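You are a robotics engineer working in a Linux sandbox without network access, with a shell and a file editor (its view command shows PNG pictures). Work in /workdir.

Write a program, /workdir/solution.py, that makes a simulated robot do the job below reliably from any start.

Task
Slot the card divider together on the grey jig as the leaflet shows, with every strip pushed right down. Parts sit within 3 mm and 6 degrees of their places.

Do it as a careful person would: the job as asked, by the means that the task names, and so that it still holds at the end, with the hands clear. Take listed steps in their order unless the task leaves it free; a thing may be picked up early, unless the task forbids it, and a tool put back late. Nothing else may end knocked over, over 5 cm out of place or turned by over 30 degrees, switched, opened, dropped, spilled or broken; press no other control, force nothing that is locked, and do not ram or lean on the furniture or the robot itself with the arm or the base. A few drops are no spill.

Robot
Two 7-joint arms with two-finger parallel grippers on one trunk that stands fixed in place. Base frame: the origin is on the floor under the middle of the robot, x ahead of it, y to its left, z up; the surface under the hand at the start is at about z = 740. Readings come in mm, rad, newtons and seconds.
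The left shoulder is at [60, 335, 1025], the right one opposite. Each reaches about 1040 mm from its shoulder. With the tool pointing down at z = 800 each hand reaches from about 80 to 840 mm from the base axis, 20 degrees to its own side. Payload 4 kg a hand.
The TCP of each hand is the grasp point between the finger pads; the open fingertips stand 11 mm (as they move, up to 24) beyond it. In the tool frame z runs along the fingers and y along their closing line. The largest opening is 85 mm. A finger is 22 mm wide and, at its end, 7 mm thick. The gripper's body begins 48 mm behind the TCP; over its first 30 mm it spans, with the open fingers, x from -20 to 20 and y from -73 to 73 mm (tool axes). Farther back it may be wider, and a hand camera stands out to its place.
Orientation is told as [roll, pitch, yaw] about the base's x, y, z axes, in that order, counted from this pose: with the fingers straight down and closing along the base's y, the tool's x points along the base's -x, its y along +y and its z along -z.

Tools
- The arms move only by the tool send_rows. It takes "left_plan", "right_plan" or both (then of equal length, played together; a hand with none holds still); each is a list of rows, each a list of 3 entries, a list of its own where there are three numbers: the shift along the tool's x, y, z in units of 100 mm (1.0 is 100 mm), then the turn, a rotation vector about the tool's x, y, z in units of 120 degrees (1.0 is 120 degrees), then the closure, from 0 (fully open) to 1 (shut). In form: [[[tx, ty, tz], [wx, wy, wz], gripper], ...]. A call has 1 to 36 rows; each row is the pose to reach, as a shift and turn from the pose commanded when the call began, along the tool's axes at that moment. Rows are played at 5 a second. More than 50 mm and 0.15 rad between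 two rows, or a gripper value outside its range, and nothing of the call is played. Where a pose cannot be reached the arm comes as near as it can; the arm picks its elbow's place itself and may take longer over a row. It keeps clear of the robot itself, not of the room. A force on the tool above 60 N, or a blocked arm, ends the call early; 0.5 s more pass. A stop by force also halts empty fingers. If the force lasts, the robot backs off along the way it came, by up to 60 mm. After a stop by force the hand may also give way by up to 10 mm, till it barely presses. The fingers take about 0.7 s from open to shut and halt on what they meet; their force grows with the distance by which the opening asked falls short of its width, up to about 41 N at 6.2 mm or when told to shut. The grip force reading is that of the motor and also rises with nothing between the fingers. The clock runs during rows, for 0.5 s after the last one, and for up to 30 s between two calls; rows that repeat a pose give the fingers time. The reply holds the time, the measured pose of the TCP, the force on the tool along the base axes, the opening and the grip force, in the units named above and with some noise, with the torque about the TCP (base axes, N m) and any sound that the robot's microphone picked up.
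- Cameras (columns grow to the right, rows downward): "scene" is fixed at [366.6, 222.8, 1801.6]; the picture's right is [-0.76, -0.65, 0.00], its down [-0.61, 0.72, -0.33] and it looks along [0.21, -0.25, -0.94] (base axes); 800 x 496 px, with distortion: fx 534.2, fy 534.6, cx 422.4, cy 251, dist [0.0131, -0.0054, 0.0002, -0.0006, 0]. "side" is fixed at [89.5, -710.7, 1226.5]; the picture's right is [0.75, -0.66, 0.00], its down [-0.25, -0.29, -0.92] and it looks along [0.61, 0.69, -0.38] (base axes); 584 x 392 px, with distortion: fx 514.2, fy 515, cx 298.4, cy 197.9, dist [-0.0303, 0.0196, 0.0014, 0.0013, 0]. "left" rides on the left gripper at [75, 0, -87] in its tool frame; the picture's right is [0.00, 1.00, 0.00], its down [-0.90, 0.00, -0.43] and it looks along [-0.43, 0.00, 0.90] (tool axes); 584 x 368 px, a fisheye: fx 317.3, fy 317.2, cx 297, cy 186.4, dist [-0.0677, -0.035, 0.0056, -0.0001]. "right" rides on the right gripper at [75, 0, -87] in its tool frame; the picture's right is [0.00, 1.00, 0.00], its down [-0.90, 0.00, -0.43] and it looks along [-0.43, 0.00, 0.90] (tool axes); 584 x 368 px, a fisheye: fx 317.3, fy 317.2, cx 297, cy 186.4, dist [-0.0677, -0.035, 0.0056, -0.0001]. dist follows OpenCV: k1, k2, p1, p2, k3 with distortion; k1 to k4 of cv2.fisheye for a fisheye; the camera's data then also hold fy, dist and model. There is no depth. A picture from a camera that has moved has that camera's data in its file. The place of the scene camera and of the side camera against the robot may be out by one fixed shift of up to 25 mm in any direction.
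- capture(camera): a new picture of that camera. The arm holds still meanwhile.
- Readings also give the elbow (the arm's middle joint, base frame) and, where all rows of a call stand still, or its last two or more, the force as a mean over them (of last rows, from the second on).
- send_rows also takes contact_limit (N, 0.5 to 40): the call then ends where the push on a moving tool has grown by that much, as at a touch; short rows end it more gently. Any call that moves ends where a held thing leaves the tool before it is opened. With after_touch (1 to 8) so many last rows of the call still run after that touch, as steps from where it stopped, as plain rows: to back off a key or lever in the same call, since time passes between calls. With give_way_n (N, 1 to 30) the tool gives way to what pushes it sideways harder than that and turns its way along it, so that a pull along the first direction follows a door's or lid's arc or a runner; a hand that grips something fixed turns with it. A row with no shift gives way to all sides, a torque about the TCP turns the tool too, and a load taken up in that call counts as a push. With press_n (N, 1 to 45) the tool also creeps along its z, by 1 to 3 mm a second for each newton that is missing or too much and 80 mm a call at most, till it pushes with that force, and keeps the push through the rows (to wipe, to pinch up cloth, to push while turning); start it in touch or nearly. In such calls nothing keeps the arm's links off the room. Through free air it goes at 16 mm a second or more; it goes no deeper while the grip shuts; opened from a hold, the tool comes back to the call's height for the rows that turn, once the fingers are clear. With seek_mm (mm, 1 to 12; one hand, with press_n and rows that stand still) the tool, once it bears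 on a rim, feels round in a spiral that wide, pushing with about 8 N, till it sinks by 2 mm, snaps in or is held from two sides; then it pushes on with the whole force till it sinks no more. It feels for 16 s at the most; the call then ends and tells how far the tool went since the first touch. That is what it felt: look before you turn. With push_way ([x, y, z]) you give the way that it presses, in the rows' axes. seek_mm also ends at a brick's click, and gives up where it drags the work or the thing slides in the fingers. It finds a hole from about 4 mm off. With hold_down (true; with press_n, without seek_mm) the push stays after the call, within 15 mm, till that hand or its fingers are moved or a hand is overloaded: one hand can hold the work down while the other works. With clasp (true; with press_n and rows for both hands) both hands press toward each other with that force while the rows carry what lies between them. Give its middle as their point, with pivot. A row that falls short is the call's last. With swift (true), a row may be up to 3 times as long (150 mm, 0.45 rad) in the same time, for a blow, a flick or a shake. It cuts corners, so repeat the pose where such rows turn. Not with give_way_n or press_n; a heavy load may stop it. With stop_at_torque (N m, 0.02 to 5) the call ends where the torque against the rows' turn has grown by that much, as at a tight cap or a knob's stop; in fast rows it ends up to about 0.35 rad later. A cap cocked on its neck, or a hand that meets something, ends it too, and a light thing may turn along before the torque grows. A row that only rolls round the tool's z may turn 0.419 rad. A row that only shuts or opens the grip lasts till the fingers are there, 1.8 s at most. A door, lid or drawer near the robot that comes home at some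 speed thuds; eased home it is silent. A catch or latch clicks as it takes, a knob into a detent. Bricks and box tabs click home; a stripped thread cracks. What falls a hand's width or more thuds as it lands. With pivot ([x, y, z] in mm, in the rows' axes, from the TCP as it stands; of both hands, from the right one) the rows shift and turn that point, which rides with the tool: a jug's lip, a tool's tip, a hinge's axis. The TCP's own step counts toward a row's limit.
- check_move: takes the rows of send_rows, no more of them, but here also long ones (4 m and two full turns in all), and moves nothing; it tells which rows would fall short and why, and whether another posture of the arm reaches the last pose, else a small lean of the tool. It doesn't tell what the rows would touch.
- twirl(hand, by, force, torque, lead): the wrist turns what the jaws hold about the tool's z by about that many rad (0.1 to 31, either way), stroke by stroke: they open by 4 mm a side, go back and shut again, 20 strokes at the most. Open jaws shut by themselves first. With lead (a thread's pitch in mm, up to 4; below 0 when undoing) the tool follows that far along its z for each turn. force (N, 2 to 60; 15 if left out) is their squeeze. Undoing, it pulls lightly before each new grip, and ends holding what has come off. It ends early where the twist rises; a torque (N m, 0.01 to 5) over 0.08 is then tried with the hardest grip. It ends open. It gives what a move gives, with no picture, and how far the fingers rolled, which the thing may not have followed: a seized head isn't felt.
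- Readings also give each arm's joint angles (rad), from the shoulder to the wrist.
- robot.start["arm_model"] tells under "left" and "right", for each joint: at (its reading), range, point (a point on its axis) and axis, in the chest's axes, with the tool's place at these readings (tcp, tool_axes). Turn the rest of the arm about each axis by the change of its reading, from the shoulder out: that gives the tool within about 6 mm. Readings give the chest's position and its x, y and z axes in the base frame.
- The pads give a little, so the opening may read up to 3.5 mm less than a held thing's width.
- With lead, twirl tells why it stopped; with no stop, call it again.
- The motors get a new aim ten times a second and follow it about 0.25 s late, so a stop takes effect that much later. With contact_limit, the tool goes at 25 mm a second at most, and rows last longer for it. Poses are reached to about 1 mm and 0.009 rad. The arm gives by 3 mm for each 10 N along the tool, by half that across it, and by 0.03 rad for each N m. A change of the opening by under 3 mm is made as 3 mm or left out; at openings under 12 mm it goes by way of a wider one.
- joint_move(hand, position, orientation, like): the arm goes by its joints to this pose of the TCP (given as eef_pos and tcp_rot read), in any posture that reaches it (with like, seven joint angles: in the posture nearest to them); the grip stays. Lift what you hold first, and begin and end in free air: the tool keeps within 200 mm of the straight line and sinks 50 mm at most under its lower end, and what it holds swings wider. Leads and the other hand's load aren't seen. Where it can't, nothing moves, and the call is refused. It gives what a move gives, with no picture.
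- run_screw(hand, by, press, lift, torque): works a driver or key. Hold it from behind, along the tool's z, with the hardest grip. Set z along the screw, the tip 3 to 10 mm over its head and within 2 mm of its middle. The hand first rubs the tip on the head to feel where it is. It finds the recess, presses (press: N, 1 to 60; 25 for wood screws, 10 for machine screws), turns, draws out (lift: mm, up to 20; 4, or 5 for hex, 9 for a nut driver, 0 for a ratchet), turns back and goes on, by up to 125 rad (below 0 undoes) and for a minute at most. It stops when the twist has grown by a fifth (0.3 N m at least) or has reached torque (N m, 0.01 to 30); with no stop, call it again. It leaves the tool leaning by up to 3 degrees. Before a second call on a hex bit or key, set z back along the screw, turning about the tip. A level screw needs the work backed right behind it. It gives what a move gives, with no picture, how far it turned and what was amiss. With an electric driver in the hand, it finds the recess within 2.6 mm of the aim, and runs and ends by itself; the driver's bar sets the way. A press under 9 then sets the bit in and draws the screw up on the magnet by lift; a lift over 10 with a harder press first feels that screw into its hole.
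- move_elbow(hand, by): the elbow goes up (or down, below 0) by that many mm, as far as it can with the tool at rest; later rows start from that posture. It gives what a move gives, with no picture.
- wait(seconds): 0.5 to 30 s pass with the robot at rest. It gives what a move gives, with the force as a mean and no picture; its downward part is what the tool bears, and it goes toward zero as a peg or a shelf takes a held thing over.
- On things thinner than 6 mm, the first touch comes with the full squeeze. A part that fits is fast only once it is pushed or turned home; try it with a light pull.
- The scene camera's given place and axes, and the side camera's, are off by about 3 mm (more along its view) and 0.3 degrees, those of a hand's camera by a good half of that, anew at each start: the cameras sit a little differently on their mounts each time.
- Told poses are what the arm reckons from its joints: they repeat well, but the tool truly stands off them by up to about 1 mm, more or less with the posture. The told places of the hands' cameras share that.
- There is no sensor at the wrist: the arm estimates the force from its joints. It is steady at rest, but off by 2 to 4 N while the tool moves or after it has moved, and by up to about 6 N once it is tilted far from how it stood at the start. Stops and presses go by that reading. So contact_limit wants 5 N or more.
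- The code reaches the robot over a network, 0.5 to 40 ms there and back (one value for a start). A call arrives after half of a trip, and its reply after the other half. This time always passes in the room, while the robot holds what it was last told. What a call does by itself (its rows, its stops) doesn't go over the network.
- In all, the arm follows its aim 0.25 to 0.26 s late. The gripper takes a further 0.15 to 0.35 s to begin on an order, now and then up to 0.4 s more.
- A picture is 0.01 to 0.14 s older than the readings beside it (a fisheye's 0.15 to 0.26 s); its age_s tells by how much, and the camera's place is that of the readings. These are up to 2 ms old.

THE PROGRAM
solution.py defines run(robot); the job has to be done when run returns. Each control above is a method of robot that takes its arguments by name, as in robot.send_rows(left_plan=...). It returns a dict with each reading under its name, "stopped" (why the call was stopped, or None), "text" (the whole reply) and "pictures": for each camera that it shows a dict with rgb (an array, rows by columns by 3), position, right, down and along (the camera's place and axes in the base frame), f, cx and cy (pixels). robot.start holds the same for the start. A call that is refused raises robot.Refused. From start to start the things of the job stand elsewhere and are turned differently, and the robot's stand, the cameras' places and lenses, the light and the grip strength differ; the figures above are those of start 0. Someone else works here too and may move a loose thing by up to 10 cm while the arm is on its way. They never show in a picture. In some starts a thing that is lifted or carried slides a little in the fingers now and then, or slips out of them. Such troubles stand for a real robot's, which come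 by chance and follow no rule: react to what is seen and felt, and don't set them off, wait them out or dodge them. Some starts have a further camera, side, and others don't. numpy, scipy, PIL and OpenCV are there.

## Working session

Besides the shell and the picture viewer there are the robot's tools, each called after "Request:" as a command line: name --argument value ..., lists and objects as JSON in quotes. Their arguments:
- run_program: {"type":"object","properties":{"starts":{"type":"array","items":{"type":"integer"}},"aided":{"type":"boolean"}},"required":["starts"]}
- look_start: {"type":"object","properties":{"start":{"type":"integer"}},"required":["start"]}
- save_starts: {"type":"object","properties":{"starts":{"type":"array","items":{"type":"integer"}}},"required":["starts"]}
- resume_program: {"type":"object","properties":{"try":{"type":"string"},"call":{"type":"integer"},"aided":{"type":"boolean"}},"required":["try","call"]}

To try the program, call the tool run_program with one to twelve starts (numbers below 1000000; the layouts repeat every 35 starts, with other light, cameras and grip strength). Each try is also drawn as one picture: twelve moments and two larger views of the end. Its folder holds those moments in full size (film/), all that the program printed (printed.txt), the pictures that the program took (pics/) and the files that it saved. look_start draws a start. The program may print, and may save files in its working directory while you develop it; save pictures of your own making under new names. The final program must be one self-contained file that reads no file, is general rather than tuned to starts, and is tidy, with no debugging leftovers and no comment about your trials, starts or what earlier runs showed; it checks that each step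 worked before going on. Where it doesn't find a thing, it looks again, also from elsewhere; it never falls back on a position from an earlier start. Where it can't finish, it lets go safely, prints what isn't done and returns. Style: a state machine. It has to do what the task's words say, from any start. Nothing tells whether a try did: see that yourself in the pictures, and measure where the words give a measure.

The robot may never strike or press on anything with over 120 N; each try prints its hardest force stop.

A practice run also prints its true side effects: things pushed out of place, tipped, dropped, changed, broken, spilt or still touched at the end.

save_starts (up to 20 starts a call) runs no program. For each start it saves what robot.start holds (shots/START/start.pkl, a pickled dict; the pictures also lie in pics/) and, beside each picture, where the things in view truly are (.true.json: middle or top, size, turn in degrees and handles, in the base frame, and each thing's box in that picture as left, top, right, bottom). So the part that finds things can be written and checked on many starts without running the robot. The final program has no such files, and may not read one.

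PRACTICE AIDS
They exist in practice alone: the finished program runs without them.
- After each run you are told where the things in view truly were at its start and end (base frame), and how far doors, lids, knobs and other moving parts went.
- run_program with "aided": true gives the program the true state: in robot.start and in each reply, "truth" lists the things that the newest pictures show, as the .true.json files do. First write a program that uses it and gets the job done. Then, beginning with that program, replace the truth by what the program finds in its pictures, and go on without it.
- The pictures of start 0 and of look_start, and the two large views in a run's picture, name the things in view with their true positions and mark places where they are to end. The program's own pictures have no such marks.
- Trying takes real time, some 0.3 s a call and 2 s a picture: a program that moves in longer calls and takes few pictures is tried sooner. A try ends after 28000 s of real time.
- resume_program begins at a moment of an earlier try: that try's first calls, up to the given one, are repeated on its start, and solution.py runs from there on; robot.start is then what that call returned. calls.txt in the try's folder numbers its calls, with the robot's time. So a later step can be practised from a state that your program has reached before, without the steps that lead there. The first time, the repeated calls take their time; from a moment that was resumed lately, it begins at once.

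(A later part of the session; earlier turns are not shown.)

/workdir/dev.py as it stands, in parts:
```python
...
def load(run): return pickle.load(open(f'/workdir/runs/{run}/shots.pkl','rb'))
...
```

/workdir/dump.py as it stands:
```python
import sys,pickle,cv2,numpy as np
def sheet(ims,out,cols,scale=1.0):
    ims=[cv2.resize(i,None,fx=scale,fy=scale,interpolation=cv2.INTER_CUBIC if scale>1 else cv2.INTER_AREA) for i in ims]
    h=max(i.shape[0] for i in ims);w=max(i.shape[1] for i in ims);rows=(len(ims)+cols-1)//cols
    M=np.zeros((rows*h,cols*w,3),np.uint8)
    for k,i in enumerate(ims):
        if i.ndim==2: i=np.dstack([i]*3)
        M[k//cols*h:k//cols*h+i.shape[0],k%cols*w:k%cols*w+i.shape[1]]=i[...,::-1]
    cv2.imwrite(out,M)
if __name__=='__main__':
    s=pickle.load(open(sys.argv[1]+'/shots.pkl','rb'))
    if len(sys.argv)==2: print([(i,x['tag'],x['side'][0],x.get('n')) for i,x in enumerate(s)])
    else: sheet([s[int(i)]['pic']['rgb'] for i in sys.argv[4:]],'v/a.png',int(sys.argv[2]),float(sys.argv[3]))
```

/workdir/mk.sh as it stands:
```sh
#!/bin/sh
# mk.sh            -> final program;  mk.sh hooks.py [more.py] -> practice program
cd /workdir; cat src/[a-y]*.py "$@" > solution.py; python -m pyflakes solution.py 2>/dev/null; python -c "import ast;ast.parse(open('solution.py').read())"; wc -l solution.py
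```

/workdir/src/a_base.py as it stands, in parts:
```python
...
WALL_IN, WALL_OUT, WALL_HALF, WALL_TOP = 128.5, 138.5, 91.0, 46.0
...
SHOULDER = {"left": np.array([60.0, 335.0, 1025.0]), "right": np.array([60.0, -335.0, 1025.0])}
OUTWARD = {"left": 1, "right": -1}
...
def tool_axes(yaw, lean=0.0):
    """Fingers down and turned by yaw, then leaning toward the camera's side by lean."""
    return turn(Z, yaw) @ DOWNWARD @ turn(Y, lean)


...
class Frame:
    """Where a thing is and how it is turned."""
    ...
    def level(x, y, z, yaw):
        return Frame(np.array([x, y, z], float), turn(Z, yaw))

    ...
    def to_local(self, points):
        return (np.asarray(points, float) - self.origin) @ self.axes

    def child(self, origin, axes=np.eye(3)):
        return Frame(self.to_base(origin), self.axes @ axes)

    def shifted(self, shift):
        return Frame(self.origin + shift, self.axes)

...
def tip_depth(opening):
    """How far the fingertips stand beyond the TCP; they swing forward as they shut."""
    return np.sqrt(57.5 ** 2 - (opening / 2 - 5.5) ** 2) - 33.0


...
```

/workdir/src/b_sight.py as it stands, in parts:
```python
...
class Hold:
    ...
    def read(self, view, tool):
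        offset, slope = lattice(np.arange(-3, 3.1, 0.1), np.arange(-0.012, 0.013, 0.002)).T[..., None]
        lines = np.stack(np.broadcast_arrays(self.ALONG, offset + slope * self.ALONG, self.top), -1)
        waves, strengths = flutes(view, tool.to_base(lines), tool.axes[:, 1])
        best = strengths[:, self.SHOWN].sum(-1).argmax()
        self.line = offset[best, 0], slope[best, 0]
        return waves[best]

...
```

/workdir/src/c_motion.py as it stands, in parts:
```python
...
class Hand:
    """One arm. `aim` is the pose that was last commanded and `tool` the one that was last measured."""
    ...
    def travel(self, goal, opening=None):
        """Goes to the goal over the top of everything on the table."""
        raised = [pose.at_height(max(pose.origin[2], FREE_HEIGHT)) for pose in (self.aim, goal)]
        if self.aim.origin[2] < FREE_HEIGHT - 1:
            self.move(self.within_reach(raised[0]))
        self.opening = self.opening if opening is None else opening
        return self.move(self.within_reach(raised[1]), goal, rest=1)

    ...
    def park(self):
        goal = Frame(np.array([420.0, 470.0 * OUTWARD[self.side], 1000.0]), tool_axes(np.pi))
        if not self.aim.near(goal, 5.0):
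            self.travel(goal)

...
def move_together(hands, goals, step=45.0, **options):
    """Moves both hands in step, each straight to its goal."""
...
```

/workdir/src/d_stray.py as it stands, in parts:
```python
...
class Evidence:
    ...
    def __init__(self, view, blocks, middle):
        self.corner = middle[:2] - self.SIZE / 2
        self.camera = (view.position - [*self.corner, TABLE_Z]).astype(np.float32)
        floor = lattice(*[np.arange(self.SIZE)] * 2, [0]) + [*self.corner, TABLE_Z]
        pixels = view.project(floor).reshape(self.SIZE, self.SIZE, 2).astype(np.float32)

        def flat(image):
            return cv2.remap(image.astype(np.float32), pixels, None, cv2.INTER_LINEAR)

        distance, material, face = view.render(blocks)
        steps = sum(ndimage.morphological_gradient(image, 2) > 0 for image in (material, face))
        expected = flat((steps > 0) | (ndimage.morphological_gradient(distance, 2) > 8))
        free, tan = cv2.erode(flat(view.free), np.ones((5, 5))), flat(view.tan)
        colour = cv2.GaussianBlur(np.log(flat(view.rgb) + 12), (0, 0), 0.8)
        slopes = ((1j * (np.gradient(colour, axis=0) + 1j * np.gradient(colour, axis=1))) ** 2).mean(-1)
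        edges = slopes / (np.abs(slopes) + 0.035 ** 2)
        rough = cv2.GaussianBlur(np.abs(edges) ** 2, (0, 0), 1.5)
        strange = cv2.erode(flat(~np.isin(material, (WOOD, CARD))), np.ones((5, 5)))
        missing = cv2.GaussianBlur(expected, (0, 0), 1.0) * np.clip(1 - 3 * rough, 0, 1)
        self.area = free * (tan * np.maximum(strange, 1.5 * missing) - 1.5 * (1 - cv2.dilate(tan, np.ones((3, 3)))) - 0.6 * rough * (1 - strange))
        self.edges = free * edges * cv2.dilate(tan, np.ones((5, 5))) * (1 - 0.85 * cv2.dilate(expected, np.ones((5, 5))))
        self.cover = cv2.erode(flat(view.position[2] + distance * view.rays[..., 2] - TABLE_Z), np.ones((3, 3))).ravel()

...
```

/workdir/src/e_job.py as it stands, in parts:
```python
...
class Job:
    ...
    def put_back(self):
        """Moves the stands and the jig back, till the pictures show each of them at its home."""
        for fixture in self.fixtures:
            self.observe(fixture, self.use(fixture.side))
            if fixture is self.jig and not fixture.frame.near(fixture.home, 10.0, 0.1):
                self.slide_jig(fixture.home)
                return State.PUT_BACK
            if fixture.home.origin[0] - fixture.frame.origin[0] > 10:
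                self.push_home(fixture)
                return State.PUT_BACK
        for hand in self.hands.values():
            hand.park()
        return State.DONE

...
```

```bash
cd /workdir; cat > x4.py <<'E'

def run(robot):
    np.set_printoptions(precision=1,suppress=True,linewidth=200)
    H={s:Hand(robot,s) for s in SHOULDER};hands=list(H.values());L,R=hands
    def T():
        t=[t for t in robot.capture(camera='scene')['truth'] if 'jig' in t['name']][0];print('jig',t['centre'],t['yaw']);return Frame.level(*t['centre'][:2],740,np.radians(t['yaw']+90))
    def F(jig):
        r=robot.wait(seconds=0.5)
        for h in hands: h.read(r)
        print('   ',[(r[h.side+'_contact_force'],jig.to_local(h.tool.origin).round(1).tolist(),h.width) for h in hands])
    for h in hands: h.park()
    for x0,z0,d,step in ((-70,34,20,10),(-50,30,20,10),(-50,30,20,4),(-50,30,28,10)):
        jig=T()
        P=lambda f,gap,rise=0:[f.child([x0,OUTWARD[h.side]*(WALL_OUT+11+gap),z0+tip_depth(0)+rise],tool_axes(-OUTWARD[h.side]*np.pi/2)) for h in hands]
        for h,p in zip(hands,P(jig,5,40)): h.travel(p,0)
        move_together(hands,P(jig,5),step=5,contact_limit=12);move_together(hands,P(jig,-d),step=5);F(jig)
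        for dx in (15,40):
            move_together(hands,P(jig.shifted(-dx*X),-d),step=step);F(jig)
        move_together(hands,P(jig.shifted(-dx*X),5),step=10);move_together(hands,[h.aim.shifted(100*Z) for h in hands])
        for h in hands: h.park()
    T()
E
./mk.sh x4.py; sed -n 18,26p runs/021_start103/calls.txt
```

```text
1016 solution.py
18 56.0 s capture
19 61.2 s send_rows
20 64.3 s send_rows
21 64.4 s capture
22 67.9 s send_rows
23 67.9 s capture
24 72.2 s send_rows
25 75.8 s send_rows
26 79.3 s send_rows
```

Request:
resume_program --try "021_start103" --call 24 --aided true

```text
start 103: the program ran to its end; ended at 180 s after 65 calls; force stops 0; side effects: none; picture: runs/022_start103/film.png
truly, at the start (base frame, mm): divider jig middle [628.0, 16.0, 763.0], turned -90.0 degrees; long divider strip middle [557.0, 360.0, 781.0], turned -96.0 degrees; long divider strip middle [595.0, 356.0, 781.0], turned -96.0 degrees; long divider strip middle [633.0, 352.0, 781.0], turned -96.0 degrees; long divider strip middle [671.0, 348.0, 781.0], turned -96.0 degrees; long divider strip middle [708.0, 344.0, 781.0], turned -96.0 degrees; short divider strip middle [533.0, -275.0, 781.0], turned -90.0 degrees; short divider strip middle [571.0, -275.0, 781.0], turned -90.0 degrees; short divider strip middle [609.0, -275.0, 781.0], turned -90.0 degrees; short divider strip middle [647.0, -275.0, 781.0], turned -90.0 degrees; short divider strip middle [685.0, -275.0, 781.0], turned -90.0 degrees; short divider strip middle [723.0, -275.0, 781.0], turned -90.0 degrees; short strip stand middle [628.0, -275.0, 755.0], turned -90.0 degrees; long strip stand middle [633.0, 352.0, 755.0], turned -96.0 degrees
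truly, at the end (base frame, mm): divider jig middle [535.0, 15.0, 763.0], turned -90.0 degrees; long divider strip middle [557.0, 360.0, 781.0], turned -96.0 degrees; long divider strip middle [595.0, 356.0, 781.0], turned -96.0 degrees; long divider strip middle [633.0, 352.0, 781.0], turned -96.0 degrees; long divider strip middle [671.0, 348.0, 781.0], turned -96.0 degrees; long divider strip middle [708.0, 344.0, 781.0], turned -96.0 degrees; short divider strip middle [533.0, -275.0, 781.0], turned -90.0 degrees; short divider strip middle [571.0, -275.0, 781.0], turned -90.0 degrees; short divider strip middle [609.0, -275.0, 781.0], turned -90.0 degrees; short divider strip middle [647.0, -275.0, 781.0], turned -90.0 degrees; short divider strip middle [685.0, -275.0, 781.0], turned -90.0 degrees; short divider strip middle [723.0, -275.0, 781.0], turned -90.0 degrees; long strip stand middle [633.0, 352.0, 755.0], turned -96.0 degrees; short strip stand middle [628.0, -275.0, 755.0], turned -90.0 degrees
jig [628.0, 16.0, 763.0] -90.0
    [([-5.5, 27.1, 7.4], [-69.6, 150.6, 58.3], 0.0), ([-3.2, -24.7, 6.4], [-69.7, -149.5, 57.2], 0.0)]
    [([5.6, 26.2, 1.3], [-79.2, 150.0, 57.1], 0.0), ([8.0, -24.0, 1.5], [-77.6, -150.1, 56.4], 0.0)]
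    [([5.3, 25.3, 0.3], [-104.9, 149.3, 56.2], 0.0), ([8.4, -26.3, -0.1], [-103.3, -151.0, 55.6], 0.0)]
jig [611.0, 15.0, 763.0] -90.0
    [([-4.9, 26.7, 5.8], [-49.7, 150.6, 54.4], 0.0), ([-3.9, -26.9, 5.6], [-49.9, -149.9, 53.3], 0.0)]
    [([5.7, 26.4, 0.9], [-58.3, 150.3, 53.1], 0.0), ([10.3, -24.3, 1.3], [-57.2, -150.3, 52.0], 0.0)]
    [([6.1, 26.1, 0.2], [-84.6, 149.5, 51.9], 0.0), ([8.2, -27.4, 1.0], [-83.8, -150.9, 51.0], 0.0)]
jig [593.0, 15.0, 763.0] -90.0
    [([-4.5, 29.6, 5.5], [-49.9, 149.7, 53.9], 0.0), ([-3.5, -26.4, 6.5], [-49.7, -150.8, 53.1], 0.0)]
    [([5.2, 26.3, 0.9], [-59.6, 149.6, 52.7], 0.0), ([8.4, -24.9, 2.8], [-58.4, -150.7, 51.8], 0.0)]
    [([4.9, 26.3, 1.1], [-85.9, 149.8, 50.7], 0.0), ([7.2, -28.0, 2.3], [-84.7, -150.7, 49.8], 0.0)]
jig [564.0, 15.0, 763.0] -90.0
    [([-6.0, 39.8, 8.5], [-49.9, 149.7, 54.3], 0.0), ([-4.4, -40.8, 8.2], [-49.5, -150.4, 53.6], 0.0)]
    [([7.4, 39.2, 1.5], [-57.7, 149.8, 52.7], 0.0), ([8.7, -38.9, 0.5], [-57.1, -150.6, 51.7], 0.0)]
    [([4.3, 41.0, -0.2], [-86.7, 150.1, 48.9], 0.0), ([6.8, -42.1, 1.4], [-86.0, -150.6, 47.9], 0.0)]
jig [535.0, 15.0, 763.0] -90.0
```

```bash
cd /workdir; ls shots | head -50 | tr '\n' ' '; ls shots/1 shots/1/pics; cat > t16.py <<'E'
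from dev import *
import json
ims=[]
for n in sys.argv[1:]:
    st=pickle.load(open(f'shots/{n}/start.pkl','rb'));p=st['pictures']['scene']
    T=json.load(open(glob.glob(f'shots/{n}/pics/*scene.true.json')[0]));T=T if isinstance(T,list) else T.get('things',T)
    j=[t for t in T if t['name']=='divider jig'][0]['centre']
    xs=np.arange(1150,-250,-3.);ys=np.arange(900,-900,-3.)
    P=np.stack(np.broadcast_arrays(xs[:,None],ys[None],740.),-1)-p['position']
    u=P@np.array(p['right'])/(P@np.array(p['along']));v=P@np.array(p['down'])/(P@np.array(p['along']));r2=u*u+v*v;d=p['dist'];k=1+d[0]*r2+d[1]*r2*r2
    im=cv2.remap(p['rgb'],(u*k*p['f']+p['cx']).astype(np.float32),(v*k*p['fy']+p['cy']).astype(np.float32),1)
    for x in (0,200,400): cv2.line(im,(0,int((1150-x)/3)),(12,int((1150-x)/3)),(255,255,0))
    for y in (-600,-300,0,300,600): cv2.line(im,(int((900-y)/3),455),(int((900-y)/3),467),(255,255,0))
    cv2.putText(im,f'{n} jig {j[0]:.0f} {j[1]:.0f}',(5,15),0,.5,(255,255,0));ims.append(im)
sheet(ims,'v/a.png',2,1)
E
python t16.py 1 3 6 8
```

```text
0 1 10 11 12 13 14 15 16 17 18 19 2 20 21 22 23 24 25 26 27 28 29 3 30 31 32 33 34 35 36 37 4 5 6 7 70 71 8 9 shots/1:
pics
start.pkl

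shots/1/pics:
000_left.json
000_left.png
000_left.true.json
000_right.json
000_right.png
000_right.true.json
000_scene.json
000_scene.png
000_scene.true.json
000_side.json
000_side.png
000_side.true.json
```

View /workdir/v/a.png

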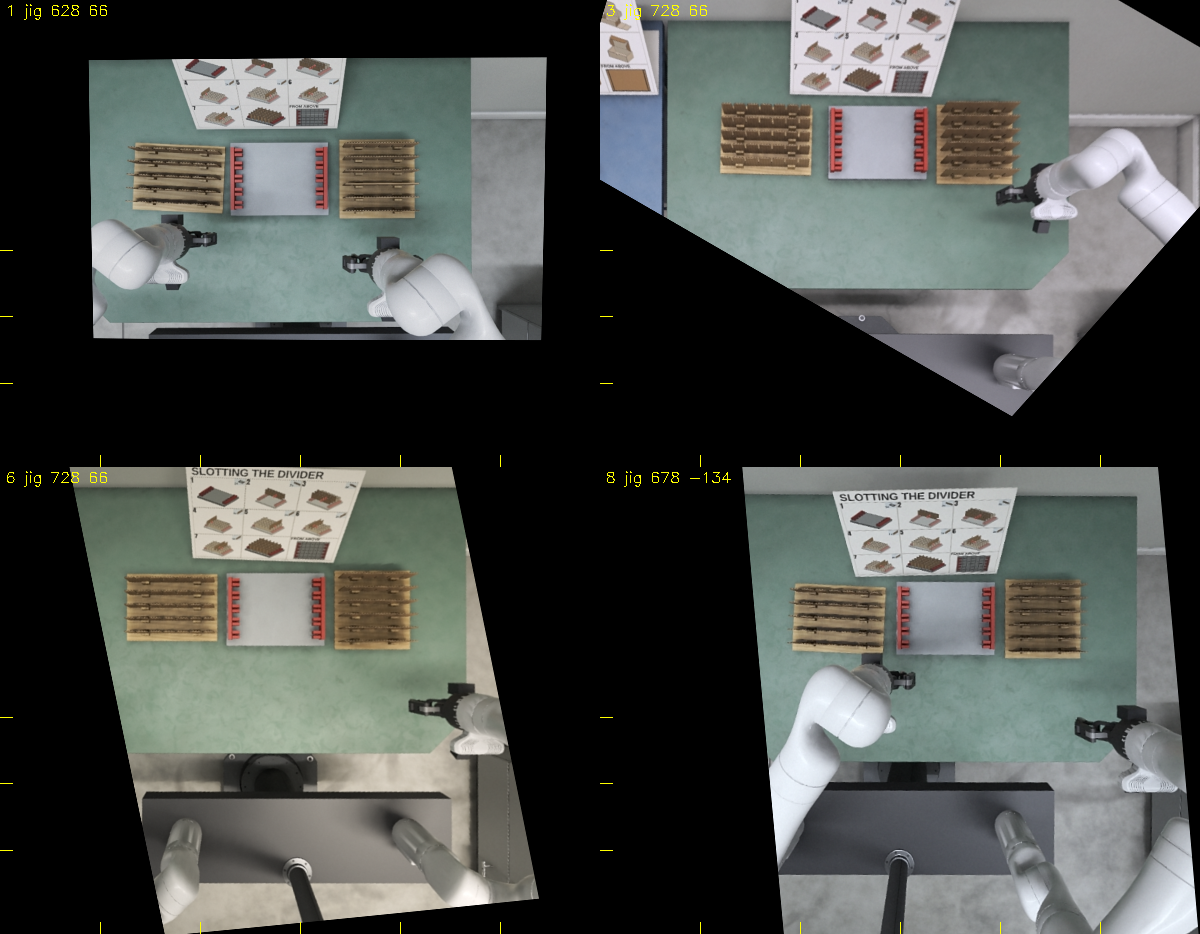

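```bash
cd /workdir; cat > t16.py <<'E'
from dev import *
import json
out=[]
for n in list(range(38))+[70,71]:
    st=pickle.load(open(f'shots/{n}/start.pkl','rb'));p=st['pictures']['scene']
    T=json.load(open(glob.glob(f'shots/{n}/pics/*scene.true.json')[0]));T=T if isinstance(T,list) else T.get('things',T)
    j=[t for t in T if t['name']=='divider jig'][0]['centre']
    for sd,yc in ((1,600),(-1,-550)):
        xs=j[0]-400+np.arange(200,-200,-2.);ys=j[1]+yc+np.arange(200,-200,-2.)
        P=np.stack(np.broadcast_arrays(xs[:,None],ys[None],740.),-1)-p['position']
        u=P@np.array(p['right'])/(P@np.array(p['along']));v=P@np.array(p['down'])/(P@np.array(p['along']));r2=u*u+v*v;d=p['dist'];k=1+d[0]*r2+d[1]*r2*r2
        im=cv2.remap(p['rgb'],(u*k*p['f']+p['cx']).astype(np.float32),(v*k*p['fy']+p['cy']).astype(np.float32),1)
        f=(im.sum(-1)>0).mean();cv2.putText(im,f'{n} {j[0]:.0f} {j[1]:.0f}',(5,15),0,.45,(255,255,0));out.append((sd,f,im))
L=[o[2] for o in sorted([o for o in out if o[0]==1],key=lambda o:-o[1])[:12]];R=[o[2] for o in sorted([o for o in out if o[0]==-1],key=lambda o:-o[1])[:6]]
sheet(L+R,'v/a.png',6,1)
m=st['arm_model']['left'];print(m if not isinstance(m,dict) else {k:(v if k!='joints' else [(j['range'],j['point']) for j in v]) for k,v in m.items()})
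E
python t16.py
```

```text
{'at': [-0.52011, 0.54088, -1.2151, 1.39434, 0.50335, 1.54566, 2.48692], 'range': [[-3.05433, 3.05433], [-2.19911, 2.19911], [-3.05433, 3.05433], [0.03491, 2.53073], [-3.05433, 3.05433], [-2.04204, 2.04204], [-3.05433, 3.05433]], 'point': [[60.0, 330.0, -128.4], [57.3, 334.7, 0.0], [148.2, 394.0, 180.3], [238.8, 443.4, 363.8], [400.6, 311.8, 361.4], [484.4, 247.1, 358.6], [484.1, 247.0, 191.2]], 'axis': [[0.0, 0.0, -1.0], [-0.4969, 0.8678, 0.0], [0.4469, 0.2559, 0.8572], [0.5242, 0.7016, -0.4827], [0.7921, -0.6098, -0.0261], [0.61, 0.7924, -0.0005], [-0.001, 0.0002, -1.0]], 'slides': [False, False, False, False, False, False, False], 'tcp': [484.0, 247.0, 49.1], 'tool_axes': [[-1.0, 0.0015, 0.001], [0.0015, 1.0, 0.0002], [-0.001, 0.0002, -1.0]]}
```

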